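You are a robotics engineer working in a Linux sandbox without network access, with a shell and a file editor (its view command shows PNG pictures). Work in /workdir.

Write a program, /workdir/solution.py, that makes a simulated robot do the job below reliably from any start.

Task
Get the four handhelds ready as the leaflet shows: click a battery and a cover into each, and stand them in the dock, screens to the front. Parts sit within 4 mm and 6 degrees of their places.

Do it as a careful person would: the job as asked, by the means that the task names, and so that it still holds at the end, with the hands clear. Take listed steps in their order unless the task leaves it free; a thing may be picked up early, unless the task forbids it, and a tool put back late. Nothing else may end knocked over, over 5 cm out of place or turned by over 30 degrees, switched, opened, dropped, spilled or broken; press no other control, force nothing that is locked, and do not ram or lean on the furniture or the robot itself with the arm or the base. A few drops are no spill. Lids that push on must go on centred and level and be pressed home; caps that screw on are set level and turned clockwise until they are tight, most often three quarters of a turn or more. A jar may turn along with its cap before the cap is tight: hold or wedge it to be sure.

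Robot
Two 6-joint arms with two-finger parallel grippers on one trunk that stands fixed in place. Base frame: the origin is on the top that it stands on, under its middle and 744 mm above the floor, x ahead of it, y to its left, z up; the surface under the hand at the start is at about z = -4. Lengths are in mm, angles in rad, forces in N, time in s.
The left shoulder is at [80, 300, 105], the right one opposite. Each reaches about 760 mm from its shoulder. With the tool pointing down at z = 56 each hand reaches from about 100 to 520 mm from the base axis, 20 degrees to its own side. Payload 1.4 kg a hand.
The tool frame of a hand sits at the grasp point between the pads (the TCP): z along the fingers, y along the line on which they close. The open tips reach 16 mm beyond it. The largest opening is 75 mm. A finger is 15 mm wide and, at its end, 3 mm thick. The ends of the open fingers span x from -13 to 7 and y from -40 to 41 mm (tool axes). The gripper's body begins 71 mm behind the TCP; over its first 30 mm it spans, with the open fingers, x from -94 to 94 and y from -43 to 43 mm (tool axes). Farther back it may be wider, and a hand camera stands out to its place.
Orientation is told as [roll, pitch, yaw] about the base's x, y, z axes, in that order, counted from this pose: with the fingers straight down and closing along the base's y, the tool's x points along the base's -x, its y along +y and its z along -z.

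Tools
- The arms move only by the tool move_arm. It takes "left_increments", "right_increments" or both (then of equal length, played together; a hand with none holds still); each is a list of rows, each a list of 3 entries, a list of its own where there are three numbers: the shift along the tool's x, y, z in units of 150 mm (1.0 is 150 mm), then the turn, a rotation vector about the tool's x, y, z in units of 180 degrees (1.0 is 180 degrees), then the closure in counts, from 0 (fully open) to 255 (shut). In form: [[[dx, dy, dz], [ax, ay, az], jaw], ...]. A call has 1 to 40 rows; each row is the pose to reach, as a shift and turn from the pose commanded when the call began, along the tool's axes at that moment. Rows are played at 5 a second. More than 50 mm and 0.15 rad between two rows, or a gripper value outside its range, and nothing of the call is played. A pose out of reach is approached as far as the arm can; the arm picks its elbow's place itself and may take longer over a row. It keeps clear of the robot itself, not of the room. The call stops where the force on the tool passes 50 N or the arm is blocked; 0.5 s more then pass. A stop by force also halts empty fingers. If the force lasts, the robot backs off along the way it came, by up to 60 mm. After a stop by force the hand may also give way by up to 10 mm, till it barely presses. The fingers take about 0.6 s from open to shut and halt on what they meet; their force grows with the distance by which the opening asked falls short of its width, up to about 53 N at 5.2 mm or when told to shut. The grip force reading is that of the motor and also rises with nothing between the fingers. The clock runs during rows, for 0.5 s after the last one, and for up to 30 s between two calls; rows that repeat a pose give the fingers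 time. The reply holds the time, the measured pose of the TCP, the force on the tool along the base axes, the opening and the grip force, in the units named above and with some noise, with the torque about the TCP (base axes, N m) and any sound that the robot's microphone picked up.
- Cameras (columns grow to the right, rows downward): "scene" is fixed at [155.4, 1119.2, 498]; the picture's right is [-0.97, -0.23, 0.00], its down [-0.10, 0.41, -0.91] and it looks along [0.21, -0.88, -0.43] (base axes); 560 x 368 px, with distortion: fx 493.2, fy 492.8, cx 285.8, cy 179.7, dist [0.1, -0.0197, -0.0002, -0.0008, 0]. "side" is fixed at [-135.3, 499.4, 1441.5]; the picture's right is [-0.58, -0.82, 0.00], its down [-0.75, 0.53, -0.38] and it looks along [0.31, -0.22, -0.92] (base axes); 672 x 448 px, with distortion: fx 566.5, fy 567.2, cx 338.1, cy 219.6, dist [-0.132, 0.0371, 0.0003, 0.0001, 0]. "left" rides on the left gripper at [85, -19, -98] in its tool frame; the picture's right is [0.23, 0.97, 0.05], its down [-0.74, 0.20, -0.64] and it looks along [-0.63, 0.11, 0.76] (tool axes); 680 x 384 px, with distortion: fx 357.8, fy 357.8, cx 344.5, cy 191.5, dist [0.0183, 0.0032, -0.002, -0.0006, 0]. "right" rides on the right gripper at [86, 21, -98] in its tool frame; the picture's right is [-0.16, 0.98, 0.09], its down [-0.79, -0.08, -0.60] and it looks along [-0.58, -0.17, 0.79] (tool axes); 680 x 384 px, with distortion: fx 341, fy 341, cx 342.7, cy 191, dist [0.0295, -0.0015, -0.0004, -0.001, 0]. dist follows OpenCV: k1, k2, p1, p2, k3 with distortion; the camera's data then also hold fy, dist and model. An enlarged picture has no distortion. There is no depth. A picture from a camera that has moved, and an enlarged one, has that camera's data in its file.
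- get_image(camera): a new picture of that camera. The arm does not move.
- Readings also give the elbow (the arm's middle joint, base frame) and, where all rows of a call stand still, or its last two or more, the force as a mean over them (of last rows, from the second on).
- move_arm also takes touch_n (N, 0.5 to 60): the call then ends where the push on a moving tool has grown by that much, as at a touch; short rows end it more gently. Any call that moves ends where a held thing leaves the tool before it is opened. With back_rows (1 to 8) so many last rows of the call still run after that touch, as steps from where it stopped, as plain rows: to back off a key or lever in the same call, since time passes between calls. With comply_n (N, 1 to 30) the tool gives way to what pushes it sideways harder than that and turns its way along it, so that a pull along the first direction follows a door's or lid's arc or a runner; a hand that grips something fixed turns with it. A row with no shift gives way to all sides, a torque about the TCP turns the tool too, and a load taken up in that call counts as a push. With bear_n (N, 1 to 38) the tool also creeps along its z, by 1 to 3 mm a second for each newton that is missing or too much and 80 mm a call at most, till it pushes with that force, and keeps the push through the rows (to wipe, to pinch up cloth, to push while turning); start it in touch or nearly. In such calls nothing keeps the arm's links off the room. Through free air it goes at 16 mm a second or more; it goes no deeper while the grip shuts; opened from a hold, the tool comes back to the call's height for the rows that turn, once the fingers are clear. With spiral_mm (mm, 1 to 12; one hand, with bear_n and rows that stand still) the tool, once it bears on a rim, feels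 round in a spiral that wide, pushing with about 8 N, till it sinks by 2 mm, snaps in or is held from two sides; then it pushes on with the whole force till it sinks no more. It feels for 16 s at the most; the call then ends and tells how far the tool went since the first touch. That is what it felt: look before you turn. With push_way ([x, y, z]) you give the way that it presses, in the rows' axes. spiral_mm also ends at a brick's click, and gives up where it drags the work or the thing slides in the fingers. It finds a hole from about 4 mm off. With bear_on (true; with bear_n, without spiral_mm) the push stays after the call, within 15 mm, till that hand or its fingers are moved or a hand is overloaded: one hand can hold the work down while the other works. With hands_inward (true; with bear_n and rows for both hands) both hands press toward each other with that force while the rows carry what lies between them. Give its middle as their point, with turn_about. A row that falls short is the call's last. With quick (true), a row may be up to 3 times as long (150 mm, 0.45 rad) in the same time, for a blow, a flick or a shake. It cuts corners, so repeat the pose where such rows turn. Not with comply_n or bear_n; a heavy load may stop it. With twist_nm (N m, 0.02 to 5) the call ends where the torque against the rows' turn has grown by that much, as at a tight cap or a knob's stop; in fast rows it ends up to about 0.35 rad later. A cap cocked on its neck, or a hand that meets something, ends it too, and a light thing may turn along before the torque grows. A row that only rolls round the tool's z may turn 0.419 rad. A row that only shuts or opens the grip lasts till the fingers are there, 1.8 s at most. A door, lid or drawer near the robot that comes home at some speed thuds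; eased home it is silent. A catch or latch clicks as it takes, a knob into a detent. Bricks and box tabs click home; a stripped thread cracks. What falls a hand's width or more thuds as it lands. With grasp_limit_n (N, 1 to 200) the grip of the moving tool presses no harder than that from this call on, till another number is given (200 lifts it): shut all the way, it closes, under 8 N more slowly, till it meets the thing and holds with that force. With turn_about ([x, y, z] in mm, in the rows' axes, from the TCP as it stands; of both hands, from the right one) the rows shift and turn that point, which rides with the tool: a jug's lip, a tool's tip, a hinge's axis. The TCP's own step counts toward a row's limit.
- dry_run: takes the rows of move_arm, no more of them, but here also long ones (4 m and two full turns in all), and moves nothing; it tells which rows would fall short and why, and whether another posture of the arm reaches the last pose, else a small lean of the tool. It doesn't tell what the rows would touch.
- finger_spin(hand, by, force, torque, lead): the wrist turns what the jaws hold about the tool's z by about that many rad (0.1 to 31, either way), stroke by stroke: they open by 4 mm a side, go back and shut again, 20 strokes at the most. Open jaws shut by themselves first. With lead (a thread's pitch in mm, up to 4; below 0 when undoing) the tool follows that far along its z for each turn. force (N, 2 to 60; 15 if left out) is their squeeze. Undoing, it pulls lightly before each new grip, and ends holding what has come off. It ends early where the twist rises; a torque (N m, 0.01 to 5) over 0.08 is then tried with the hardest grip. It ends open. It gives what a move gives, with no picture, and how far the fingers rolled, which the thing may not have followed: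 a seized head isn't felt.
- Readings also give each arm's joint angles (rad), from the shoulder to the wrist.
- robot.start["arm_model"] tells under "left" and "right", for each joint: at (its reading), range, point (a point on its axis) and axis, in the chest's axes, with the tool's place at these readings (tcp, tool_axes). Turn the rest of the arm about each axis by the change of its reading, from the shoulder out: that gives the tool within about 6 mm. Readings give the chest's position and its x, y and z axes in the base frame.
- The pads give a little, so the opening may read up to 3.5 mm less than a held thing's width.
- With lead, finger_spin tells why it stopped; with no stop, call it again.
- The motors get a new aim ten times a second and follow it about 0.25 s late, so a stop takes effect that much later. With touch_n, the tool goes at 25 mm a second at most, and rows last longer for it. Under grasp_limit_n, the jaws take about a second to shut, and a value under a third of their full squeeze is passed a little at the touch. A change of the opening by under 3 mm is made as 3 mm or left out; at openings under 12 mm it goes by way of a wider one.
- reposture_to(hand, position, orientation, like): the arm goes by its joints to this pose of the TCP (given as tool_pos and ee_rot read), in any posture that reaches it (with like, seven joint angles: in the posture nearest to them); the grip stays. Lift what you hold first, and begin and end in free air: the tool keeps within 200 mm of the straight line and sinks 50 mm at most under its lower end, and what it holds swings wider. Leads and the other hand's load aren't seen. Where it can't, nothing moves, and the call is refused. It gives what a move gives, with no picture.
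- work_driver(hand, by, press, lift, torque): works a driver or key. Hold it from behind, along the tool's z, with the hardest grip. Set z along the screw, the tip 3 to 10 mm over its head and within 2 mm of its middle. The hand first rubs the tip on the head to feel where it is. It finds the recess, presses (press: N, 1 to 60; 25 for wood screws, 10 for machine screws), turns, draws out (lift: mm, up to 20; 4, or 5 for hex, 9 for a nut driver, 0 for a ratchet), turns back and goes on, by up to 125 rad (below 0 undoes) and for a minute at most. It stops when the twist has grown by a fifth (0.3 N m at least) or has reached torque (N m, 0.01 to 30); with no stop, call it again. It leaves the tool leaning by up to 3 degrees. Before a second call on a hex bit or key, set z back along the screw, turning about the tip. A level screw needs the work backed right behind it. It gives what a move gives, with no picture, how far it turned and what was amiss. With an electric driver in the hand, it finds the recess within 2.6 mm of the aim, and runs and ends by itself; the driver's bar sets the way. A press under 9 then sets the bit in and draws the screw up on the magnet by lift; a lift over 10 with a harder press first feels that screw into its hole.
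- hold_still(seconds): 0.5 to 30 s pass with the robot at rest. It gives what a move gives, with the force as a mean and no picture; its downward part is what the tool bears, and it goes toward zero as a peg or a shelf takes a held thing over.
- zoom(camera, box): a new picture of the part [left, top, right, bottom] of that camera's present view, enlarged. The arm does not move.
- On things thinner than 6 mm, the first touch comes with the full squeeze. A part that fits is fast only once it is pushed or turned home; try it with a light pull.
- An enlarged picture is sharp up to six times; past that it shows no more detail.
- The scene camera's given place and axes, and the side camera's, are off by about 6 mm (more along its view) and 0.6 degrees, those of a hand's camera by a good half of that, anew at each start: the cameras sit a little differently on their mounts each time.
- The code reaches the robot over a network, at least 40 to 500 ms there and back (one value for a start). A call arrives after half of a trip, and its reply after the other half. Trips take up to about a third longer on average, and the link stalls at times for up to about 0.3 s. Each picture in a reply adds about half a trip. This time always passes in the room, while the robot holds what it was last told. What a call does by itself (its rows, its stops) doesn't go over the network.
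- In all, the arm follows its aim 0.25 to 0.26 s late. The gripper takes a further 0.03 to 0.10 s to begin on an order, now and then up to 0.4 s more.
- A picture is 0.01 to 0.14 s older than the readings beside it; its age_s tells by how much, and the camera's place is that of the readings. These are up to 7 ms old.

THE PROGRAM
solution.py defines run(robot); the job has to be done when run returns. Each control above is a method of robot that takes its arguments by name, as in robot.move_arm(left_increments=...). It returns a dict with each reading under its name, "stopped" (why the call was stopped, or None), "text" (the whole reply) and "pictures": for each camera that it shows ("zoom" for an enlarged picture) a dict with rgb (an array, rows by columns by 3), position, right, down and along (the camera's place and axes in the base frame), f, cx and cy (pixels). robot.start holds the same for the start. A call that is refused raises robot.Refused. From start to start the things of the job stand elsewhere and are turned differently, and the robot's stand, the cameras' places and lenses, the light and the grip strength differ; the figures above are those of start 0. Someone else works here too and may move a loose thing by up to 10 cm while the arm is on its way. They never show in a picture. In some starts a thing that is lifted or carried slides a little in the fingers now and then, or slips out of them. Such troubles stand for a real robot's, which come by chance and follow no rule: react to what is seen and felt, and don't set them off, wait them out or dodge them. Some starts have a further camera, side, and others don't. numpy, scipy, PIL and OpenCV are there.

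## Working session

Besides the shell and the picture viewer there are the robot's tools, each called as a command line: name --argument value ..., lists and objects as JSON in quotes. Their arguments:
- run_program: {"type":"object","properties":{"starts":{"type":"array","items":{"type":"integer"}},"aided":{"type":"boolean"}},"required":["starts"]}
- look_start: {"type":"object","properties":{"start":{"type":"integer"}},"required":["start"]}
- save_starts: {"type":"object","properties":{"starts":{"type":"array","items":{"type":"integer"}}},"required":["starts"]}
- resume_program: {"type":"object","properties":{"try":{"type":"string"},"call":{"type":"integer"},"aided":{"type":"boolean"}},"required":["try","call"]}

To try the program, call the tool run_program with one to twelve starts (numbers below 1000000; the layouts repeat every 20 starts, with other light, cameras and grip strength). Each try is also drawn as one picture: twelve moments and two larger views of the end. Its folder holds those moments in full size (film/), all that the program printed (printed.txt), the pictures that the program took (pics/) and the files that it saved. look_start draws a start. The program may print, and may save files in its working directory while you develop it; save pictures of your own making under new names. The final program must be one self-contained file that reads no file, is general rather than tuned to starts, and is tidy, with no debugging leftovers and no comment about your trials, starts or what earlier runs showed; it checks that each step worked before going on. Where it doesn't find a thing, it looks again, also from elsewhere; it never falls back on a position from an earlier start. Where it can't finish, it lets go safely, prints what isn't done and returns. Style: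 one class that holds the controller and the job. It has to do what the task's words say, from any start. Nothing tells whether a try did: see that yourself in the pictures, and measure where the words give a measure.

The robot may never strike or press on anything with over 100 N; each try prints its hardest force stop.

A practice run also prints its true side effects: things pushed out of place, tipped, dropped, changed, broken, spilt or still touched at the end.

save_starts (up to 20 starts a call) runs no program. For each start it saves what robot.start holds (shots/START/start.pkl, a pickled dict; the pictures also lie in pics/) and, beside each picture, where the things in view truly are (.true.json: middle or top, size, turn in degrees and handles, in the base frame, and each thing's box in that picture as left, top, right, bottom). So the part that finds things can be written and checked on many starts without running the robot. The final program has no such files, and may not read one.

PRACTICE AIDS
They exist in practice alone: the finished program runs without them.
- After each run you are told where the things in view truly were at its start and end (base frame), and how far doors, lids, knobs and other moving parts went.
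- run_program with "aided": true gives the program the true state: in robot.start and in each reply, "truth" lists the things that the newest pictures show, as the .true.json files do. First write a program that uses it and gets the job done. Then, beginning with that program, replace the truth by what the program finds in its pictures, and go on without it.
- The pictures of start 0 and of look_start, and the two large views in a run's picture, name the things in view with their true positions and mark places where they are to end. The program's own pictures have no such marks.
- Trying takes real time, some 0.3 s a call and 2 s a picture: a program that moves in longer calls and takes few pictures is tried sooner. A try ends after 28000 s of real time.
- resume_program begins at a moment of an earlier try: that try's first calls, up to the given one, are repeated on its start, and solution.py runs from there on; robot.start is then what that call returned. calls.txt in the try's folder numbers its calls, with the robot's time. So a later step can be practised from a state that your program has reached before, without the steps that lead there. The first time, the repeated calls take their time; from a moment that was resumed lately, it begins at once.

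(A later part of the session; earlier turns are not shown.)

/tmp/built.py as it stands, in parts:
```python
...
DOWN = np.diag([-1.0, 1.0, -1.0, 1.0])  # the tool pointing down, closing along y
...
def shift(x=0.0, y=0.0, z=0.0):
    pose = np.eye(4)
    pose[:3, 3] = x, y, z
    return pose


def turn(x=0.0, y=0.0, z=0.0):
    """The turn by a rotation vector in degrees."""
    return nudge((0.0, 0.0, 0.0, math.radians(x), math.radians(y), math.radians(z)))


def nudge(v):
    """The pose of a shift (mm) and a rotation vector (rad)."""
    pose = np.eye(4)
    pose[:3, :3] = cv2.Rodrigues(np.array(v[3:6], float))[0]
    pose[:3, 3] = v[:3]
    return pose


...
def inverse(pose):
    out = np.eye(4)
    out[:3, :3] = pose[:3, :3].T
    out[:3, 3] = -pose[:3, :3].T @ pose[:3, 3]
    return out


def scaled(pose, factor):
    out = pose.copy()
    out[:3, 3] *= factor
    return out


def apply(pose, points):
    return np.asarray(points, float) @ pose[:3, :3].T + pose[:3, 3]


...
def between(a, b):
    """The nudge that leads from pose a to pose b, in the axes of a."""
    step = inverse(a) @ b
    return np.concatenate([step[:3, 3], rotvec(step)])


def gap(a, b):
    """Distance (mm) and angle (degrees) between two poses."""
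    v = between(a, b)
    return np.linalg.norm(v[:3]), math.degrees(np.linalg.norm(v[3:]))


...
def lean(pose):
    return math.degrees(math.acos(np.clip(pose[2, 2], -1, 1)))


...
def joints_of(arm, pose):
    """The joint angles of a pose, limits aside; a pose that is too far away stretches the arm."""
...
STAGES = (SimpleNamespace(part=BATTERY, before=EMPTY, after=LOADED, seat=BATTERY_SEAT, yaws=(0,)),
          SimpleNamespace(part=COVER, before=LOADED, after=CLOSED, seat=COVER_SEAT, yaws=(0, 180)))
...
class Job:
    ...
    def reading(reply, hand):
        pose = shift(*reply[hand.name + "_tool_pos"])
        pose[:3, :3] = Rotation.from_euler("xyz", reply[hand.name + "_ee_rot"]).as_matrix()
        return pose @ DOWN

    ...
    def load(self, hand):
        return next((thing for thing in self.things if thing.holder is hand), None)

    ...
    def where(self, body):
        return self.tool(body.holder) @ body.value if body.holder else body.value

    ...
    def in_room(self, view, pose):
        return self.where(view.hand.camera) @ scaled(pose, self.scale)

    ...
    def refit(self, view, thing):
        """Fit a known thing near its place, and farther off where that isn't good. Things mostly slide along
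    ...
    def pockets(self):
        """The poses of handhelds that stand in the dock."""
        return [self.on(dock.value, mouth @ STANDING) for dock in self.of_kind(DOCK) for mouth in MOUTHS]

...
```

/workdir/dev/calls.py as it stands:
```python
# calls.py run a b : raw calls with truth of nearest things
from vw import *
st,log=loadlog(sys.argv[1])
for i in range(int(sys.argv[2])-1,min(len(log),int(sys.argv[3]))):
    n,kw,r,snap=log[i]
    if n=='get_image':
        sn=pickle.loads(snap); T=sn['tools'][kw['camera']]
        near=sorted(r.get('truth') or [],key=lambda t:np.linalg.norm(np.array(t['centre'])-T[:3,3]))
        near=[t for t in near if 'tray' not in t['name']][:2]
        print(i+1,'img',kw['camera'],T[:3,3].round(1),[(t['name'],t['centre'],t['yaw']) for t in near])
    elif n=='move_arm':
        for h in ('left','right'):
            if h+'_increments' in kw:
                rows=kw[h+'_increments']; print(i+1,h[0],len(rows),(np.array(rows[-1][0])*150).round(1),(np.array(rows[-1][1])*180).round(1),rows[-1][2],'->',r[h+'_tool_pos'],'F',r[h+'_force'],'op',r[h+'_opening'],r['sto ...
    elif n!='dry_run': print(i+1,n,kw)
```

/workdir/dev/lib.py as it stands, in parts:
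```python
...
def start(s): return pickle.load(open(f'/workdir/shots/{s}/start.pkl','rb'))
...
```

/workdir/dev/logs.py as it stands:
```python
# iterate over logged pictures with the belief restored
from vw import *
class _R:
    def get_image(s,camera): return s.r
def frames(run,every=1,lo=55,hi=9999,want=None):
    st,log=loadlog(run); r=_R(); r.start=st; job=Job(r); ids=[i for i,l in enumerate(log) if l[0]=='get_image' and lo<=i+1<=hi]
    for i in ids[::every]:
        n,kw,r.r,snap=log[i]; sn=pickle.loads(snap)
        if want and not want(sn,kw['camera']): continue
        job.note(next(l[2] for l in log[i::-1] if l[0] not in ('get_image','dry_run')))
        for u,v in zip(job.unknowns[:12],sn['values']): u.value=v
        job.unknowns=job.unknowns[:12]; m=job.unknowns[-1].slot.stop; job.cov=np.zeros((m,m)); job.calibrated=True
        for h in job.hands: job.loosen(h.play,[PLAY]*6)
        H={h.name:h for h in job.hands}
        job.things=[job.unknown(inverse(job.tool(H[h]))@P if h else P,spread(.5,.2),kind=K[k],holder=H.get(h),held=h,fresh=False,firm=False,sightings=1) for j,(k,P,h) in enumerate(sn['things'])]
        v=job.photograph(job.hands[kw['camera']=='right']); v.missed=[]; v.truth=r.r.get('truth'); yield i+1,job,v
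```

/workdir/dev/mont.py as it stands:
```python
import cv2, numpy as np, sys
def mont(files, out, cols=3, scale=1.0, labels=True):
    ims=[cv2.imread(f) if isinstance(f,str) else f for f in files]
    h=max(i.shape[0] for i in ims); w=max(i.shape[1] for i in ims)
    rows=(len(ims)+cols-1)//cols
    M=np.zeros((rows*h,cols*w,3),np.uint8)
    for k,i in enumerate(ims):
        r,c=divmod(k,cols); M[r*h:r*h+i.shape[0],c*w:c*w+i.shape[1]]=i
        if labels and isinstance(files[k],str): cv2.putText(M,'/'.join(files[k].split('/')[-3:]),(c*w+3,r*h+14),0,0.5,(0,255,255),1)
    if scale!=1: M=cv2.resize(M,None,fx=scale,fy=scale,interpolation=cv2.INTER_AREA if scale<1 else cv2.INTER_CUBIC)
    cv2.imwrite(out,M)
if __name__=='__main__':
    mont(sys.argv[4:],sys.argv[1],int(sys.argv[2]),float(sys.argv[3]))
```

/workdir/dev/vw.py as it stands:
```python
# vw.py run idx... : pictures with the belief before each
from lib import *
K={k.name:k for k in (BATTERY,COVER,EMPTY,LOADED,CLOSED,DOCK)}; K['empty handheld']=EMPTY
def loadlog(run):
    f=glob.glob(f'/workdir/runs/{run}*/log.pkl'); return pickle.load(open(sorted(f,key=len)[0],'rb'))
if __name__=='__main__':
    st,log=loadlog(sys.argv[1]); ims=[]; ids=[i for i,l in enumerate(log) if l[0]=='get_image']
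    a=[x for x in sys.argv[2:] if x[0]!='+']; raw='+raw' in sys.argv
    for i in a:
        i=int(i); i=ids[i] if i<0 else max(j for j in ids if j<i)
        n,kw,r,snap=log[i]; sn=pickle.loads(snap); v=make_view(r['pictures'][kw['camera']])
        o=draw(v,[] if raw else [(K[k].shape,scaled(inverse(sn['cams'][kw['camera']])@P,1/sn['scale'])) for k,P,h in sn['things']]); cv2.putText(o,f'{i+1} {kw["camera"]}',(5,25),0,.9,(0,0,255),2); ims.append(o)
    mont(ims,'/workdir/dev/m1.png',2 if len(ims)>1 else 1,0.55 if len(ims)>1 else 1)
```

View /workdir/runs/024_start59/seq.png

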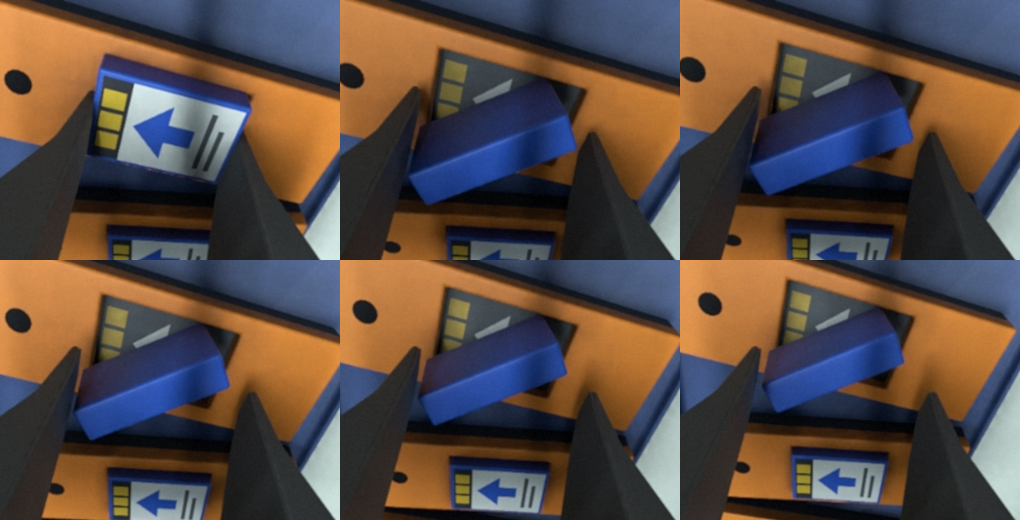

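```bash
cd /workdir/dev && export OMP_NUM_THREADS=1 OPENBLAS_NUM_THREADS=1 && cat > slim.py <<'EOF'
# cache logs without pictures
import pickle,glob,os
def slim(run):
    d=sorted(glob.glob(f'/workdir/runs/{run}*'),key=len)[0]
    if not os.path.exists(d+'/slim.pkl'):
        st,log=pickle.load(open(d+'/log.pkl','rb'))
        pickle.dump([(n,kw,{k:v for k,v in r.items() if k!='pictures'},s and pickle.loads(s)) for n,kw,r,s in log],open(d+'/slim.pkl','wb'))
    return pickle.load(open(d+'/slim.pkl','rb'))
def runs(*pre): return [os.path.basename(os.path.dirname(f)) for p in pre for f in sorted(glob.glob(f'/workdir/runs/{p}*/log.pkl'))]
EOF
cat > rel.py <<'EOF'
from lib import *
from slim import *
R={'battery':[],'cover':[]}
for run in runs(*sys.argv[1:]):
    log=slim(run); ids=[i for i,l in enumerate(log) if l[0]=='get_image']
    for a,b,c in zip(ids,ids[1:],ids[2:]):
        A,B,C=log[a][3],log[b][3],log[c][3]
        held=[t for t in A['things'] if t[2] and t[0] in R]
        if not held or any(t[2] for t in B['things']): continue
        k,P,h=held[0]; st=STAGES[k=='cover']
        def mis(S):
            H=min((t[1] for t in S['things'] if t[0].startswith('hand')),key=lambda H:gap(H,P)[0]); ps=[t[1] for t in S['things'] if t[0]==k and gap(t[1],P)[0]<30]
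            if not ps or gap(H,P)[0]>45: return None,H
            return min((between(H@scaled(st.seat,S['scale'])@turn(z=y),ps[0]) for y in st.yaws),key=lambda v:v[3:]@v[3:])*[1,1,1,57.3,57.3,57.3],H
        (m0,H0),(m1,H1)=mis(B),mis(C)
        if m0 is None: continue
        F=next(l[2] for l in log[a::-1] if l[0]=='move_arm')[h+'_force']
        if m1 is None: m1=np.full(6,99)
        R[k].append((run,b+1,np.r_[math.hypot(*m0[:2]),m0[2],np.linalg.norm(m0[3:5]),abs(m0[5]),math.hypot(*m1[:2]),m1[2],np.linalg.norm(m1[3:]),gap(H0,H1)[0],F[2]]))
for k,L in R.items():
    M=np.array([x[2] for x in L]); print(k,len(L),'before: side up tilt yaw | after: side up ang | host moved, Fz')
    for q in (0,10,50,90,100): print('  ',q,np.percentile(M,q,axis=0).round(1))
    for run,i,m in sorted(L,key=lambda x:-x[2][0])[:8]+[x for x in L if x[2][4]>1 or x[2][7]>2]: print('    ',run,i,m.round(1))
EOF
python rel.py 020 022 023
```

```text
battery 80 before: side up tilt yaw | after: side up ang | host moved, Fz
   0 [ 0.   4.8  0.   0.   0.   5.1  0.1  0.1 -2.7]
   10 [0.1 5.6 0.1 0.  0.2 5.9 0.2 0.2 1.4]
   50 [0.3 6.3 0.2 0.1 0.4 7.  0.4 0.5 3.8]
   90 [0.7 7.2 0.4 0.3 0.6 8.2 0.6 1.  5.9]
   100 [  2.1   8.5   0.8   0.5 140.   99.  171.5   3.5   9.1]
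     023_start59 200 [  2.1   5.8   0.6   0.1 140.   99.  171.5   3.5   1.4]
     023_start59 76 [1.1 8.2 0.2 0.2 0.4 8.5 0.2 1.1 1.4]
     023_start49 78 [1.  7.  0.3 0.1 0.5 7.3 0.4 0.8 3.3]
     022_start100 138 [1.  6.8 0.2 0.1 0.4 7.  0.1 1.2 3.9]
     020_start8 150 [1.  6.8 0.1 0.3 0.4 7.2 0.5 0.9 1.1]
     023_start56 76 [0.9 5.5 0.1 0.4 0.3 5.9 0.5 1.  2.2]
     023_start58 133 [0.7 5.7 0.3 0.  0.2 6.  0.1 0.9 3.5]
     023_start53 146 [0.7 6.  0.3 0.1 0.6 6.9 0.3 1.  3.1]
     020_start6 173 [0.2 5.7 0.6 0.3 0.5 5.9 0.3 3.  3.2]
     023_start59 200 [  2.1   5.8   0.6   0.1 140.   99.  171.5   3.5   1.4]
cover 77 before: side up tilt yaw | after: side up ang | host moved, Fz
   0 [ 0.1  1.3  0.   0.   0.  -0.1  0.2  0.  -1.2]
   10 [ 0.2  4.   0.1  0.   0.1  0.4  0.3  0.1 -0.1]
   50 [0.7 5.3 0.2 0.1 0.4 0.8 0.6 0.3 0.9]
   90 [1.3 7.5 0.5 0.3 0.7 1.3 1.3 0.6 2. ]
   100 [2.2 9.3 1.  0.5 4.9 4.8 6.6 3.2 6.6]
     022_start100 326 [2.2 6.4 0.5 0.  0.2 1.4 1.1 0.4 0.1]
     022_start54 258 [1.9 5.  0.1 0.2 0.5 0.4 1.2 0.1 0.2]
     020_start8 366 [1.8 5.6 0.7 0.  0.1 0.6 0.7 0.5 3. ]
     023_start58 230 [1.6 5.9 0.1 0.  0.2 0.6 0.3 0.1 1.8]
     022_start50 243 [1.5 5.  0.3 0.  0.1 0.9 0.2 0.5 1.2]
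     020_start7 334 [1.5 5.7 0.3 0.3 0.4 1.  0.8 0.1 0.9]
     020_start7 305 [1.4 3.9 0.3 0.3 0.1 0.7 1.  0.4 0.8]
     022_start52 298 [1.3 9.3 0.5 0.1 4.9 3.1 6.6 0.4 1.8]
     022_start100 289 [1.  4.1 0.3 0.1 2.  4.8 3.6 0.6 1.4]
     022_start52 298 [1.3 9.3 0.5 0.1 4.9 3.1 6.6 0.4 1.8]
     023_start57 347 [0.6 8.6 1.  0.1 1.8 3.4 0.5 3.2 6.6]
```

```bash
cd /workdir/dev && export OMP_NUM_THREADS=1 OPENBLAS_NUM_THREADS=1 && cat > je.py <<'EOF'
# joint errors reading - commanded
from lib import *
from slim import *
def series(run):
    log=slim(run); st=start(0); job=Job(SimpleNamespace(start=st)); cmd={h.name:shift(400,300*h.side,136)@DOWN for h in job.hands}; out=[]
    for i,(n,kw,r,sn) in enumerate(log):
        if n!='move_arm': continue
        for h in job.hands:
            rows=kw.get(h.name+'_increments')
            if rows: cmd[h.name]=cmd[h.name]@nudge(np.r_[np.array(rows[-1][0])*150,np.array(rows[-1][1])*np.pi])
            qc,q=(np.degrees(joints_of(h.arm,inverse(h.arm.foot)@P)) for P in (cmd[h.name],Job.reading(r,h)))
            out.append((i+1,h.name,bool(rows),r['clock'],qc,q,np.array(r[h.name+'_force'])))
    return out
if __name__=='__main__':
    last=None
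    for i,h,m,t,qc,q,F in series(sys.argv[1]):
        if h[0]==sys.argv[2]:
            if int(sys.argv[3])<=i<=int(sys.argv[4]): print(i,'M' if m else ' ',t,'dcmd',qc-last,'err',q-qc)
            last=qc
EOF
python je.py 023_start59 l 134 199
```

```text
134 M 187.2 dcmd [0. 0. 0. 0. 0. 0.] err [ 0.37 -0.14  0.48 -0.14 -0.25  0.54]
135 M 188.7 dcmd [ 0.1  -3.44 -7.65 11.1   0.01  0.1 ] err [ 0.22 -0.04  0.46 -0.22 -0.25  0.56]
137 M 195.2 dcmd [ 70.86  26.71 -36.68   8.   -17.14 -94.98] err [ 0.    0.35 -0.95  0.07  0.43  0.49]
139 M 196.9 dcmd [-0.07  0.32  5.28 -5.78 -0.55  0.3 ] err [ 0.35  0.55 -1.49  0.8   0.56  0.43]
140 M 197.8 dcmd [-0.35 -0.2   0.53 -0.73 -0.13  0.03] err [ 0.3   0.63 -1.43  0.89  0.27  0.29]
142 M 199.1 dcmd [-0.05 -0.28  0.07 -0.22  0.21  0.13] err [ 0.11  0.87 -1.3   0.85  0.    0.28]
143 M 200.0 dcmd [ 0.19 -0.24 -0.12  0.04  0.28  0.01] err [ 0.15  0.58 -0.72  0.16 -0.1   0.26]
145 M 201.8 dcmd [ 0.08  0.49  0.73 -1.01  0.02  0.01] err [ 0.25  0.22 -0.66  0.05 -0.09  0.44]
147 M 203.3 dcmd [0. 0. 0. 0. 0. 0.] err [ 0.13  0.38 -0.84  0.09 -0.1   0.33]
148 M 204.6 dcmd [-0.07 -0.88 -5.49  6.38 -0.01 -0.07] err [ 0.19  0.45 -0.33 -0.5  -0.1   0.39]
151 M 210.1 dcmd [-83.84 -49.41  41.2   17.18   9.18  41.15] err [ 0.   -0.75  0.51 -0.23 -0.44 -0.02]
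153   213.4 dcmd [0. 0. 0. 0. 0. 0.] err [ 0.   -0.75  0.51 -0.23 -0.44 -0.02]
155   215.3 dcmd [0. 0. 0. 0. 0. 0.] err [ 0.   -0.75  0.51 -0.23 -0.44 -0.02]
156   216.4 dcmd [0. 0. 0. 0. 0. 0.] err [ 0.   -0.75  0.51 -0.23 -0.44 -0.02]
157   217.5 dcmd [0. 0. 0. 0. 0. 0.] err [ 0.   -0.75  0.51 -0.23 -0.44 -0.02]
158   218.6 dcmd [0. 0. 0. 0. 0. 0.] err [ 0.   -0.75  0.51 -0.23 -0.44 -0.02]
159   219.8 dcmd [0. 0. 0. 0. 0. 0.] err [ 0.   -0.75  0.51 -0.23 -0.44 -0.02]
160   220.8 dcmd [0. 0. 0. 0. 0. 0.] err [ 0.   -0.75  0.51 -0.23 -0.44 -0.02]
161   222.1 dcmd [0. 0. 0. 0. 0. 0.] err [ 0.   -0.75  0.51 -0.23 -0.44 -0.02]
162   223.2 dcmd [0. 0. 0. 0. 0. 0.] err [ 0.   -0.75  0.51 -0.23 -0.44 -0.02]
163   224.7 dcmd [0. 0. 0. 0. 0. 0.] err [ 0.   -0.75  0.51 -0.23 -0.44 -0.02]
164   226.2 dcmd [0. 0. 0. 0. 0. 0.] err [ 0.   -0.75  0.51 -0.23 -0.44 -0.02]
167   230.7 dcmd [0. 0. 0. 0. 0. 0.] err [ 0.   -0.75  0.51 -0.23 -0.44 -0.02]
169 M 233.6 dcmd [ -1.5   24.15  -6.47 -21.95   8.96  60.18] err [ 0.35 -0.67  0.54  0.46 -0.33  0.2 ]
172 M 240.9 dcmd [  23.94   -8.8     3.73   -6.5    23.72 -143.97] err [ 0.27 -0.37  0.56  0.13 -0.53  1.12]
175 M 249.7 dcmd [-48.51 -23.01  -6.18   7.07 -57.08 174.21] err [-0.   -0.81  0.79 -0.47  0.16  0.08]
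178 M 255.4 dcmd [ 33.67  23.64  11.64   3.36  23.36 -14.59] err [ 0.74 -0.52  0.39 -0.23 -0.48  1.14]
180 M 257.2 dcmd [-0.55  2.64  5.85 -8.36  0.97 -0.96] err [ 0.5  -0.43  0.43  0.13 -0.53  0.79]
181 M 258.1 dcmd [ 0.3  -0.07 -0.05 -0.35  0.02  0.4 ] err [ 0.66 -0.34  0.47  0.03 -0.27  0.58]
183 M 259.6 dcmd [-0.08  1.43  2.21 -3.65 -0.18  0.25] err [ 0.59 -0.47  0.47  0.1  -0.23  0.41]
184 M 261.1 dcmd [0. 0. 0. 0. 0. 0.] err [ 0.47 -0.36  0.61 -0.21 -0.25  0.47]
185 M 262.8 dcmd [ 0.13 -3.86 -7.82 11.67 -0.    0.13] err [ 0.6  -0.31  0.98 -0.58 -0.23  0.48]
187 M 270.1 dcmd [  63.79   16.17  -19.17    2.49   -1.82 -131.72] err [ 0.5   0.37 -0.59 -0.24  0.13  0.86]
189 M 271.9 dcmd [-0.03  0.89  4.97 -5.58 -0.59 -0.55] err [ 0.48  0.26 -0.4  -0.12  0.29  0.98]
190 M 272.8 dcmd [ 0.03  0.14 -0.24 -0.14 -0.17 -0.13] err [ 0.19  0.45 -0.65  0.14  0.03  0.62]
192 M 274.4 dcmd [ 2.25  2.55 -2.75  2.84  4.19  2.65] err [ 0.16  0.25 -0.39 -0.42 -0.37 -0.02]
193 M 275.3 dcmd [ 0.03  0.25 -0.34  0.63  0.38  0.61] err [ 0.46  0.31 -0.44 -0.56 -0.23  0.42]
194 M 276.2 dcmd [-0.3  -0.06  0.03  0.15 -0.13 -0.44] err [ 0.54  0.39 -0.5  -0.47 -0.06  0.82]
196 M 278.0 dcmd [-0.09  0.33  1.27 -1.64 -0.15 -0.38] err [ 0.53  0.34 -0.64  0.1   0.01  0.94]
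198 M 279.5 dcmd [0. 0. 0. 0. 0. 0.] err [ 0.42  0.35 -0.62  0.08  0.01  0.95]
199 M 280.8 dcmd [-0.09 -1.73 -4.78  6.51  0.01 -0.1 ] err [ 0.4   0.67 -0.48 -0.39  0.01  0.93]
```

```bash
cd /workdir && for s in 57 45 51 53 54 56; do echo "== $s"; grep -B7 -A3 "Setback: a \(cover didn\|handheld\)" runs/023_start$s/trace.txt | cut -c1-130; done
```

```text
== 57
   #313 r F [ 0.5  4.9 13.4] z 39.3 op 44.5
   #314 held not seen by right [(0.41, 58), (0.75, 62)]
   #315 r F [-1.1 -4.1 11.1] z 39.7 op 44.5
   #316 held not seen by right [(0.43, 59), (0.75, 61)]
   #317 r F [-2.1  1.3 23.4] z 37.8 op 44.5
   #318 held not seen by right [(0.41, 58), (0.71, 60)]
   misfit [ 1.42 14.1   1.27]
Setback: a cover didn't get onto its seat.
#319 t412 INSERT cove[227, 180, 44] battH[232, 183, 6]  1
   #322 held not seen by right [(0.47, 60), (0.69, 60)]
   #326 held not seen by right [(0.51, 58), (0.77, 68)]
   #328 held not seen by right [(0.44, 59), (0.77, 59)]
   #332 held not seen by right [(0.45, 59), (0.69, 62)]
   #333 r F [-1.7  2.6 15. ] z 38.6 op 44.5
   #334 held not seen by right [(0.43, 58), (0.75, 61)]
Setback: a cover didn't get onto its seat.
#335 t428 INSERT cove[229, 183, 45] battH[232, 183, 5]  1
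   #338 held not seen by right [(0.61, 61), (0.73, 69)]
   #340 held not seen by right [(0.58, 60), (0.73, 69)]
== 45
#401 t523 STAND coveH[375, -96, 163] 0
#418 t545 PICK L coveH[312, 116, 11] g(-90,0,y5)
#429 t561 HAND_OVER coveH[312, 115, 54] [378, 86, 167, 177] g(90,-35,y36)
#446 t586 STAND coveH[377, 87, 153] 2
#463 t608 PICK R coveH[309, 29, 11] g(-90,0,y5)
#475 t623 HAND_OVER coveH[309, 29, 54] [328, -110, 177, 8] g(90,-35,y36)
   #477 r F [ 0.5 -0.8 -0.2] z 126.5 op 0.0 stopped in row 10 (right hand): the held thing left the tool; the commanded pose is no
Setback: a handheld with cover slipped out of the fingers.
#477 t627 SEARCH
   #485 discover coveH[331, -30, 11] lean 0 score 0.99
#485 t647 PICK R coveH[331, -30, 11] g(90,0,y-5)
== 51
#414 t485 PICK L coveH[308, 125, 15] g(90,0,y-5)
#425 t498 HAND_OVER coveH[309, 123, 58] [329, -1, 155, -179] g(90,-35,y36)
#444 t524 STAND coveH[326, 2, 144] 1
   #450 slid [ -2.4  -9.  -11.7   1.    0.5  -0.3]
   #456 slid [ 1.3  4.8  6.5 -0.4  0.1  0.1]
   #457 r F [-5.4 -6.3 10.9] z 154.3 op 52.9
   #458 slid [-3.9  7.9 -1.9 11.8 -0.4  0.7]
Setback: a handheld didn't go into its pocket.
#459 t544 STAND coveH[480, 35, 138] 3
   #464 slid [ 5.  -1.7 -0.4 -0.5  0.2 -0. ]
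#478 t566 PICK R coveH[312, -104, 15] g(-90,0,y5)
--
#507 t606 STAND coveH[366, -146, 188] 1
#527 t628 PICK L coveH[316, 32, 15] g(-90,0,y5)
#539 t641 HAND_OVER coveH[318, 31, 59] [333, 65, 206, 167] g(90,-35,y36)
#555 t663 STAND coveH[331, 66, 198] 2
   #565 held not seen by left [(0.54, 38), (0.53, 39), (0.95, 4), (0.85, 136), (0.85, 136)]
   #567 held not seen by left [(0.32, 10), (0.26, 9), (0.19, 75), (0.0, 0), (0.0, 0), (0.0, 0), (0.81, 124), (0.81, 124)]
   #569 held not seen by left [(0.42, 6), (0.18, 35), (0.26, 25), (0.0, 0), (0.0, 0), (0.0, 0), (0.81, 124), (0.81, 124)]
Setback: a handheld with cover can't be seen in its pocket.
#572 t684 SEARCH
   #582 discover coveH[490, -41, 99] lean 102 score 0.90
All four handhelds stand in the dock.
== 53
#465 t793 PICK L coveH[253, 210, 12] g(-90,0,y5)
#477 t815 HAND_OVER coveH[253, 209, 57] [323, 64, 224, 171] g(90,-20,y36)
#494 t847 STAND coveH[323, 65, 212] 2
   #503 r F [4.5 9.2 0.3] z 170.4 op 52.8
   #505 r F [-4.5 -8.   0.8] z 176.9 op 52.8
   #515 r F [-0.5 -2.6 11.8] z 151.2 op 52.8
   #516 slid [-3.2  4.8 -3.8  8.1  0.2  0.2]
Setback: a handheld didn't go into its pocket.
#517 t885 STAND coveH[437, 139, 136] 2
   #522 slid [ 3.1 -4.1 -0.7 -1.   0.3 -0.3]
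All four handhelds stand in the dock.
== 54
#453 t755 STAND coveH[328, -124, 213] 1
#472 t785 PICK L coveH[292, 42, 14] g(-90,0,y5)
#482 t802 HAND_OVER coveH[292, 41, 57] [342, 90, 181, 173] g(90,-35,y36)
#498 t832 STAND coveH[342, 90, 171] 2
   #507 held not seen by left [(0.45, 27), (0.46, 27), (0.53, 25), (0.39, 3), (0.38, 3), (1.0, 3), (0.84, 138), (0.83, 138)]
   #509 held not seen by left [(0.32, 13), (0.31, 16), (0.49, 24), (0.0, 0), (0.0, 0), (0.0, 0), (0.82, 138), (0.82, 138)]
   #511 held not seen by left [(0.67, 44), (0.67, 44), (0.81, 137), (0.81, 137), (0.0, 0), (0.0, 0), (0.0, 0)]
Setback: a handheld with cover can't be seen in its pocket.
#514 t860 SEARCH
   #519 discover coveH[477, -49, 97] lean 102 score 0.82
All four handhelds stand in the dock.
== 56
#441 t500 HAND_OVER coveH[268, 99, 60] [365, -54, 260, 75] g(90,-35,y36)
#457 t522 STAND coveH[363, -56, 241] 1
#475 t543 PICK L coveH[271, 177, 12] g(-90,0,y5)
#486 t556 HAND_OVER coveH[273, 176, 57] [336, 91, 189, 173] g(90,-20,y36)
#502 t576 STAND coveH[337, 93, 176] 2
   #514 r F [-2.8 -2.2 12.2] z 145.9 op 51.1
   #515 slid [-1.1  4.  -4.1  6.7  0.1  0.2]
Setback: a handheld didn't go into its pocket.
#516 t593 STAND coveH[487, 83, 135] 2
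   #521 slid [ 0.9 -3.2  0.4 -0.7  0.4 -0.4]
   #524 held not seen by left [(0.6, 61), (0.6, 62), (0.81, 3), (0.84, 7), (0.84, 124), (0.85, 127)]
   #534 r F [-3.6 -5.  12.5] z 143.7 op 51.1
   #535 slid [-0.8  5.2 -3.   6.1 -0.3  0.2]
Setback: a handheld didn't go into its pocket.
#536 t613 STAND coveH[487, 87, 130] 2
   #541 held not seen by right [(0.12, 152), (0.38, 156), (0.38, 156), (0.99, 92), (1.0, 70)]
   #544 slid [ 0.8 -9.   1.8  0.1 -0.1 -0.1]
   #549 r F [-5.7 -6.7 10.3] z 148.4 op 51.1
   #550 slid [-0.9  4.6 -3.7  3.6 -0.2 -0.1]
Setback: a handheld didn't go into its pocket.
#551 t629 LAY_DOWN coveH[492, 85, 127] [270, 6, 22, -91]
   #556 held not seen by right [(0.2, 143), (0.64, 133)]
#561 t644 PICK L coveH[278, 7, 21] g(90,-35,y36)
```

```bash
cd /workdir/dev && export OMP_NUM_THREADS=1 OPENBLAS_NUM_THREADS=1 && python vw.py 023_start56 505 509 513 515 533 535; python calls.py 023_start56 503 516 | cut -c1-190
```

```text
504 r 16 [ 102.3 -162.1   17.8] [77.5 45.5 40.6] 255 -> [500.1, 92.7, 196.9] F [-4.5, -7.2, -0.4] op 51.0  
505 img right [497.   79.3 192.1] [('handheld', [500.0, 86.0, 153.0], 93.0), ('battery', [511.0, 87.0, 151.0], 93.0)]
507 l 14 [-114.1 -184.5  -71.9] [ 58.2  40.2 -55.9] 0 -> [368.0, 221.7, 195.4] F [-2.8, -1.6, -1.2] op 75.0  
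508 img left [366.9 219.  205.4] [('handheld', [486.0, 249.0, 89.0], 93.0), ('handheld', [491.0, 169.0, 89.0], 93.0)]
509 r 5 [23.6  2.  10.9] [ 0.7 -0.1  0.1] 255 -> [497.3, 95.4, 167.5] F [0.7, 0.5, 0.3] op 51.0  
510 r 1 [-3.9  1.5 -1.1] [-0.  -0.7  0.6] 255 -> [497.9, 96.9, 170.9] F [2.5, 4.1, -0.2] op 51.0  
511 img left [367.8 220.5 207.1] [('handheld', [486.0, 249.0, 89.0], 93.0), ('battery', [496.0, 250.0, 87.0], 93.0)]
512 r 4 [18.7 -1.5  6.4] [-0.1 -0.   0.1] 255 -> [495.7, 96.5, 158.2] F [0.9, 3.7, 4.1] op 51.0  
513 img left [367.6 220.6 207.1] [('handheld', [486.0, 249.0, 89.0], 93.0), ('battery', [496.0, 250.0, 87.0], 93.0)]
514 r 6 [27.3 -1.7 11.9] [-0.5  3.  -0. ] 255 -> [503.6, 95.3, 151.8] F [-2.8, -2.2, 12.2] op 51.1  
515 img left [367.6 220.7 207.1] [('handheld', [486.0, 249.0, 89.0], 93.0), ('battery', [496.0, 250.0, 87.0], 93.0)]
516 r 5 [-34.5   3.8 -19.5] [-1.   3.  -1.4] 255 -> [495.0, 98.2, 167.2] F [-4.4, -5.4, 0.7] op 51.0  
```

View /workdir/dev/m1.png

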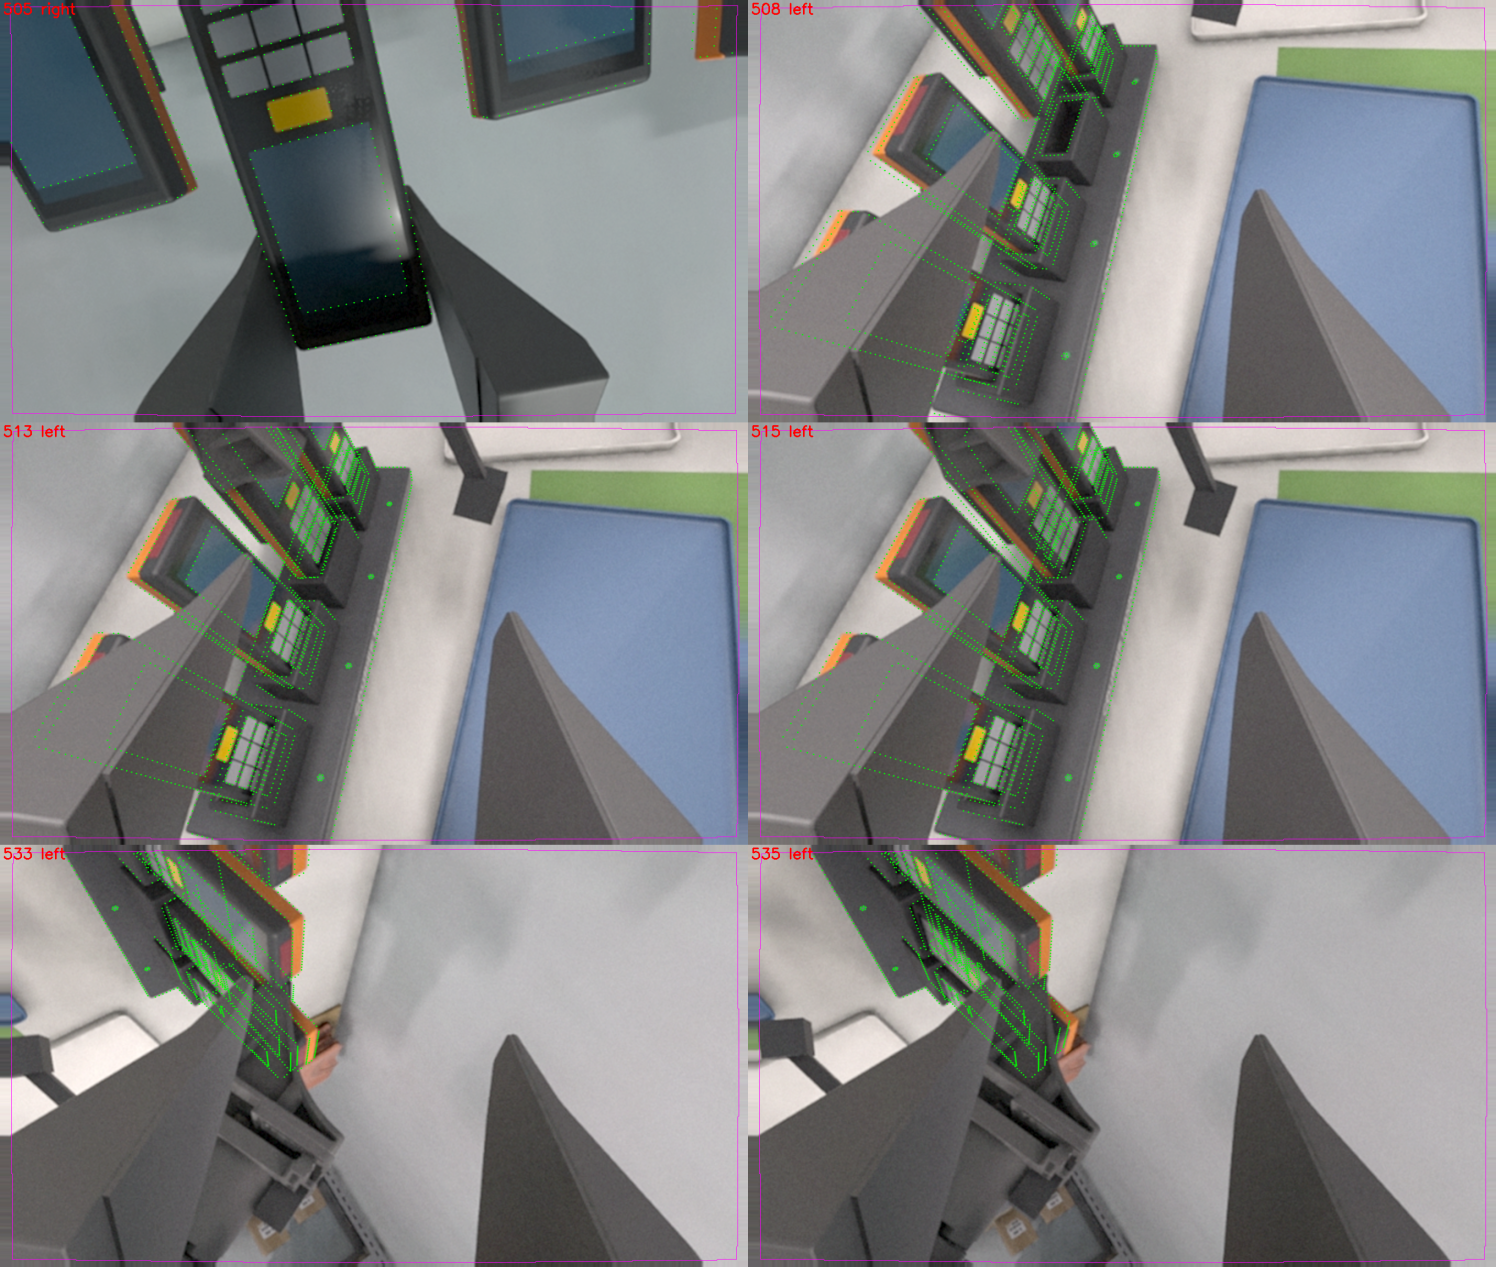

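```bash
cd /workdir/dev && export OMP_NUM_THREADS=1 OPENBLAS_NUM_THREADS=1 && cat > dck.py <<'EOF'
# dck.py run a b : foot offsets while docking (belief before the picture, free fit, truth)
from logs import *
def foot(pk,P,s):
    f=(0,-75*s,0); return np.r_[apply(inverse(pk)@P,f)-f,np.degrees(between(pk,P)[3:])]
for i,job,v in frames(sys.argv[1],1,int(sys.argv[2]),int(sys.argv[3])):
    t=next((t for t in job.things if t.holder),None)
    if not t: continue
    P=job.where(t); pk=min(job.pockets(),key=lambda p:gap(p,P)[0]); f=job.refit(v,t)
    print(i,v.hand.name[0],'belief',foot(pk,P,job.scale).round(1),'fit',foot(pk,job.in_room(v,f.pose),job.scale).round(1),'%.2f %.0f'%(f.score,f.amount),'F',t.holder.force)
EOF
python dck.py 023_start56 503 551; echo; python dck.py 023_start53 500 530; echo; python dck.py 023_start51 445 470
```

```text
505 r belief [-1.  65.8 -3.4  0.   0.6  0.5] fit [-0.8 65.8 -3.7 -0.   1.2  0.5] 0.84 140 F [-4.5 -7.2 -0.4]
508 l belief [-1.9 65.6 -2.3 -0.1  0.6  0.2] fit [-5.3 64.3 -3.2  0.6  0.5 -0.1] 0.97 146 F [-3.5 -4.3  0.3]
511 l belief [ 0.3 39.4 -0.2 -0.  -0.  -0. ] fit [-0.8 37.3  0.8  0.2 -0.2 -0.1] 0.91 143 F [ 2.5  4.1 -0.2]
513 l belief [-0.5 25.8  1.9 -1.  -0.7 -0.1] fit [-0.4 25.8  1.6 -0.8 -0.7  0.1] 0.93 125 F [0.9 3.7 4.1]
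515 l belief [ 0.2 21.2 14.  -2.8 -1.3  1.1] fit [-0.6 25.   1.4  3.9 -1.1  1.3] 0.94 122 F [-2.8 -2.2 12.2]
521 r belief [ 0.2 54.2 -1.7  1.   0.1 -0.3] fit [ 0.6 50.9  0.2 -0.2  0.8 -0.7] 0.82 140 F [2.3 2.4 0.2]
524 l belief [ 0.1 48.9 -0.2  0.5  0.7 -1.1] fit [-4.6 48.8 -0.4 -0.2  0.7 -1.3] 0.66 62 F [ 4.4  3.8 -0.6]
528 l belief [-0.2 40.9  0.3 -0.2  0.1 -0.2] fit [-2.7 40.4  1.9 -0.6 -0.3 -0.6] 0.74 69 F [0.4 0.5 0.3]
529 l belief [-1.  40.7  1.2 -0.4 -0.1 -0.3] fit [-2.7 40.5  1.7 -0.5 -0.4 -0.6] 0.74 69 F [0.4 0.5 0.3]
530 l belief [-1.3 40.7  1.3 -0.4 -0.2 -0.3] fit [-2.7 40.5  1.7 -0.6 -0.5 -0.7] 0.73 69 F [0.4 0.5 0.3]
531 l belief [-1.5 40.7  1.4 -0.5 -0.3 -0.3] fit [-2.8 40.6  1.7 -0.6 -0.6 -0.7] 0.74 68 F [0.4 0.5 0.3]
533 l belief [-2.6 25.3  2.8 -1.1 -1.1 -0.2] fit [-2.1 25.   1.7 -1.2 -1.1 -0.2] 0.84 81 F [-4.3 -6.8 -0.2]
535 l belief [ 0.9 20.  11.6 -2.1 -1.6  1.1] fit [ 0.5 25.2  0.9  3.9 -1.8  1.4] 0.79 80 F [-3.6 -5.  12.5]
541 r belief [ 0.4 54.1 -1.2  1.5  0.3 -0.2] fit [ 0.7 54.5 -5.9  3.8  0.5 -0.4] 0.12 152 F [3.3 5.2 0.1]
544 l belief [ 0.  52.6 -0.7  1.6  0.3 -0.4] fit [-2.5 44.7  0.9  0.5  0.2 -0.6] 0.92 92 F [3.4 4.2 0.9]
546 l belief [-0.1 40.5  0.1 -0.1 -0.1 -0.2] fit [-1.1 39.1  1.9 -1.   0.1 -0.4] 0.88 107 F [ 3.7  5.3 -0.7]
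548 l belief [-1.  26.4  2.5 -1.3 -0.4  0. ] fit [-0.8 26.6  3.  -1.9 -0.2 -0.2] 0.91 110 F [-0.6  1.4  3.3]
550 l belief [ 0.8 21.3  9.9 -2.3 -1.4  1.3] fit [-0.2 25.8  1.6  1.4 -1.6  1.3] 0.93 109 F [-5.7 -6.7 10.3]

500 l belief [ 2.5 68.  -3.9 -0.2  0.8  0.3] fit [ 1.5 66.9 -3.9  0.8  1.2  0. ] 0.96 156 F [-2.9 -5.6  0.3]
504 l belief [-2.5 38.6  0.4 -0.  -0.2 -0. ] fit [-3.2 36.4  0.2  0.4 -0.4 -0.2] 0.93 135 F [4.5 9.2 0.3]
508 l belief [ 1.9 47.1  1.  -0.6  0.   0.6] fit [ 0.5 47.5  1.5 -0.4 -0.3  0.6] 0.89 136 F [-3.2 -7.1 -0.9]
512 l belief [ 0.9 37.8  0.4 -0.1  0.2 -0. ] fit [-0.6 36.7  1.3  0.3 -0.1 -0.1] 0.89 130 F [ 2.2  4.1 -0.2]
514 l belief [ 0.1 26.5  2.3 -0.7  0.2 -0.1] fit [-0.  26.2  1.9 -0.3  0.1  0.1] 0.93 119 F [0.8 3.4 5.4]
516 l belief [ 2.5 21.2 15.3 -3.3 -2.1  1.5] fit [-0.1 25.8  0.7  4.9 -1.8  1.8] 0.94 113 F [-0.5 -2.6 11.8]
522 r belief [ 1.3 54.  -3.1  1.2  0.3 -0.1] fit [ 4.3 49.9 -1.7 -0.3  0.4 -0.2] 0.82 129 F [ 3.6  6.6 -0.4]
525 l belief [ 2.2 47.4 -1.4  0.5  0.5 -0.6] fit [-0.7 47.1  0.  -0.3  0.7 -0.7] 0.73 87 F [3.4 5.1 0.6]
529 l belief [-0.7 36.1 -1.3  0.1 -0.1 -0.3] fit [-3.6 36.  -0.6  0.1 -0.3 -0.5] 0.71 89 F [ 1.2  3.7 -0.4]

447 r belief [-4.1 58.8 -6.7  0.4  0.7  0.2] fit [-4.1 59.1 -6.1 -0.4  0.9  0.2] 0.87 87 F [ 0.8 -0.3 -0.4]
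450 l belief [-6.  54.3 -6.8  0.7  0.8 -0.6] fit [ -9.8  44.5 -21.3   1.7   1.   -0.9] 0.87 156 F [ 3.7  2.6 -1.3]
454 l belief [-1.1 37.2 -0.3 -0.1 -0.1  0.1] fit [-0.6 37.4 -1.3 -0.1  0.   0.1] 0.90 148 F [ 0.5  1.4 -2. ]
456 l belief [-0.8 21.8 -4.2  0.4 -0.3 -0.2] fit [ 0.6 26.6  2.8  0.  -0.2 -0.1] 0.96 127 F [1.2 3.6 7.2]
458 l belief [ 3.4 18.3 19.3 -2.9 -0.9  1.1] fit [ 0.7 26.9  1.8  8.8 -1.2  1.9] 0.98 121 F [-5.4 -6.3 10.9]
464 r belief [-0.  56.  -6.5  1.1 -0.2 -0.1] fit [ 4.8 54.3 -4.9  0.1 -0.7 -0.1] 0.71 93 F [4.4 2.  1.4]
467 l belief [ 4.8 54.1 -6.4  0.7 -0.  -0.1] fit [ 3.2 52.8 -8.   1.1 -0.2 -0.3] 0.95 64 F [ 3.6  1.4 -0.3]
```

```bash
cd /workdir/dev && export OMP_NUM_THREADS=1 OPENBLAS_NUM_THREADS=1 && cat > dck2.py <<'EOF'
from logs import *
from slim import runs
def foot(pk,P,s):
    f=(0,-75*s,0); return np.r_[apply(inverse(pk)@P,f)-f,np.degrees(between(pk,P)[3:])]
def want(sn,cam):
    return any(h and h!=cam and k==CLOSED.name and abs(lean(P)-100)<12 and P[2,3]<150 and P[0,3]>400 for k,P,h in sn['things'])
for run in runs(*sys.argv[1:]):
    L=[]
    for i,job,v in frames(run,1,300,9999,want):
        t=next((t for t in job.things if t.holder),None)
        if not job.pockets(): continue
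        P=job.where(t); pk=min(job.pockets(),key=lambda p:gap(p,P)[0]); f=job.refit(v,t)
        L.append((i,foot(pk,job.in_room(v,f.pose),job.scale),t.holder.force[2],f.score))
    for a,b,c in zip(L,L[1:],L[2:]):
        if b[0]-a[0]==2 and c[0]-b[0]==2 and a[1][1]>31 and b[1][1]<31: print(run[9:],a[0],*['%5.1f'%x for x in a[1][:3]],'|',*['%5.1f'%x for x in b[1][:5]],'F%4.1f |'%b[2],*['%5.1f'%x for x in c[1][:5]],'F%4.1f'%c[2],'%.2f'%b[3])
EOF
(python dck2.py 023_start4 023_start51 023_start53 > /tmp/a.txt & python dck2.py 023_start54 023_start56 023_start57 023_start58 > /tmp/b.txt; wait; cat /tmp/a.txt /tmp/b.txt)
```

```text
41 381   0.9  39.6   2.0 |   0.4  17.6   0.4  -0.2   0.2 F 0.0 |   1.2  -0.5   0.9   1.1  -0.0 F 0.3 0.90
41 427  -0.1  39.6   1.4 |  -1.8  12.8   1.6   0.7   0.2 F 0.5 |  -0.7  -0.8   1.4   1.4   0.3 F-0.1 0.94
41 474   0.1  39.0  -0.1 |   0.5  17.1  -0.4   0.3  -0.1 F-1.9 |   0.9   0.6   1.6   0.2  -0.2 F 2.8 0.82
41 519   1.0  38.7   1.2 |   0.3  19.0   0.2  -0.0   0.2 F-0.4 |   1.2  -0.2   1.5   1.1   0.1 F 4.8 0.88
45 366   0.6  38.7   0.1 |  -1.5  21.4   1.7  -0.0  -0.2 F-0.2 |  -1.2  -0.7   1.7   1.3  -0.2 F-0.4 0.95
45 411   0.6  40.4  -0.2 |   0.5  18.9  -0.0   0.1   0.2 F-0.7 |   1.4  -0.1   0.1   1.3   0.2 F 8.5 0.93
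45 456  -0.4  39.7   1.3 |  -1.6  15.6   1.9   0.4   0.3 F-0.5 |  -1.6   0.8   1.9   0.9   0.0 F-0.5 0.94
45 525  -0.4  38.3  -0.1 |   0.8  18.0   1.4  -0.1   0.2 F 0.3 |   0.8   0.9   1.5   0.1   0.2 F 4.2 0.93
49 369   0.8  37.8  -0.9 |  -0.9  17.1   0.5   0.4  -0.3 F-1.0 |  -1.2   0.6   0.7   1.1   0.1 F-0.9 0.89
49 416   0.0  39.9   1.3 |   1.3  17.8  -0.3  -0.1  -0.1 F-0.2 |   1.9  -0.5   0.3   1.4   0.1 F 2.5 0.90
49 459  -1.1  36.3   0.0 |  -1.5  17.6   2.1   0.2  -0.1 F 0.1 |  -0.8   1.9   1.6   1.3  -0.1 F 0.0 0.94
49 507   1.0  39.7   0.2 |   0.2  17.7   0.8   0.5   0.0 F-0.6 |   0.6  -0.3   1.3   1.2  -0.1 F 1.2 0.91
51 407   0.5  39.1   0.7 |   1.0  16.4   1.6   0.1   0.4 F 0.4 |   1.5  -0.7   2.0   1.3   0.2 F 0.2 0.91
51 454  -0.6  37.4  -1.3 |   0.6  26.6   2.8   0.0  -0.2 F 7.2 |   0.7  26.9   1.8   8.8  -1.2 F10.9 0.96
51 471  -0.4  37.9  -0.2 |  -0.9  21.5  -0.1   0.1   0.1 F-0.6 |   0.1   0.6   0.2   1.0  -0.0 F 0.5 0.98
51 520   0.1  40.2   0.4 |   1.1  14.0   0.8   0.4   0.1 F 0.6 |   0.4   0.3   1.3   1.0   0.4 F 0.2 0.86
51 565   0.9  39.4  -4.9 |   0.3  18.9   3.8  -1.2  -0.1 F 0.0 |  -0.2   1.1   7.3  -1.8  -0.2 F-0.3 0.33
53 363   0.8  40.5   0.6 |   0.9  16.9   0.8   0.0  -0.3 F-0.6 |   0.7  -0.6   1.9   1.0  -0.1 F 4.4 0.97
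53 410   0.8  42.2   0.9 |  -2.3  13.2   0.8   0.2  -0.1 F 0.7 |  -1.4  -0.1   0.7   1.2  -0.3 F 0.8 0.97
53 458   1.0  39.9  -1.6 |   1.2  17.6   1.1  -0.3   0.0 F 0.2 |   1.1  -0.3   1.5   0.9  -0.0 F 0.2 0.96
53 512  -0.6  36.7   1.3 |  -0.0  26.2   1.9  -0.3   0.1 F 5.4 |  -0.1  25.8   0.7   4.9  -1.8 F11.8 0.93
53 531  -2.7  39.2   0.3 |  -1.1  17.5   1.5  -0.1  -0.3 F-0.3 |  -0.8   0.3   0.9   0.7  -0.9 F 2.0 0.76
54 369   1.1  39.1   0.6 |   0.9  18.4   0.7   0.2  -0.0 F 0.5 |   2.1  -0.4   1.5   1.3   0.1 F 0.5 0.91
54 418  -1.0  40.4   1.1 |  -2.1  17.0   1.8   0.3   0.1 F-2.6 |  -0.8   1.5   1.9   1.0   0.2 F 1.1 0.92
54 465   0.3  38.8   0.1 |   0.4  18.4   0.9   0.1  -0.1 F-0.5 |   0.7   0.7   1.4   1.0   0.2 F 0.1 0.90
54 507   0.6  38.3  -1.3 |   0.6  21.1   2.5  -0.8  -0.0 F-0.3 |  -0.5  -0.3  -0.1   1.3  -0.9 F 2.5 0.31
56 374   0.7  40.1  -0.4 |   0.7  17.3   1.3   0.7   0.1 F-0.7 |   0.4   0.2   1.9   0.7  -0.0 F 1.8 0.95
56 422  -1.3  36.6   0.1 |  -2.5  18.2   1.1  -0.1  -0.1 F 0.8 |  -1.7   0.6   1.1   1.1  -0.0 F-1.5 0.97
56 468   1.5  38.2   1.1 |   1.0  18.4   0.7   0.5   0.5 F-0.1 |   1.0   0.1   1.3   1.1   0.4 F 4.9 0.91
56 511  -0.8  37.3   0.8 |  -0.4  25.8   1.6  -0.8  -0.7 F 4.1 |  -0.6  25.0   1.4   3.9  -1.1 F12.2 0.93
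56 531  -2.8  40.6   1.7 |  -2.1  25.0   1.7  -1.2  -1.1 F-0.2 |   0.5  25.2   0.9   3.9  -1.8 F12.5 0.84
56 546  -1.1  39.1   1.9 |  -0.8  26.6   3.0  -1.9  -0.2 F 3.3 |  -0.2  25.8   1.6   1.4  -1.6 F10.3 0.91
56 581   0.2  36.1   0.7 |   0.3  18.6   1.3   0.4  -0.1 F-0.5 |  -0.1  -0.3   1.4   1.4   0.1 F 4.2 0.96
57 398   1.3  39.8   1.0 |   0.5  19.4   0.9  -0.4   0.3 F-0.2 |   0.8   0.1   1.6   1.0  -0.1 F 5.6 0.96
57 445  -1.9  39.4   1.7 |  -1.8  13.6   1.6   0.4   0.3 F-1.4 |  -1.3  -0.9   1.9   1.2  -0.1 F 3.1 0.98
57 492   2.0  39.2   1.0 |   1.2  18.2   1.2   0.1   0.1 F-0.5 |   1.3  -0.2   1.5   0.6   0.3 F 4.0 0.91
57 539  -0.4  38.3   1.1 |  -1.1  18.0   1.5   0.5   0.3 F 0.1 |  -1.1  -0.7   1.6   1.1   0.0 F 5.0 0.96
58 339   1.0  39.4  -0.2 |   1.0  16.7   1.0   0.6  -0.1 F-0.4 |   0.7  -0.2   1.6   1.0   0.1 F 3.7 0.98
58 382   1.2  38.6  -0.3 |   1.0  16.6   0.6   0.4   0.0 F-0.5 |   1.0   0.3   1.2   0.9   0.3 F 2.9 0.94
58 429  -0.6  38.3   0.8 |  -1.5  16.2   0.8   0.1  -0.1 F 0.0 |  -0.9   2.2   1.0   1.2  -0.0 F 0.1 0.97
58 476   0.2  38.8  -1.4 |  -0.4  25.3   0.2  -0.4  -0.0 F-0.2 |  -1.7   1.1   0.3   1.6  -0.5 F 3.0 0.65
```

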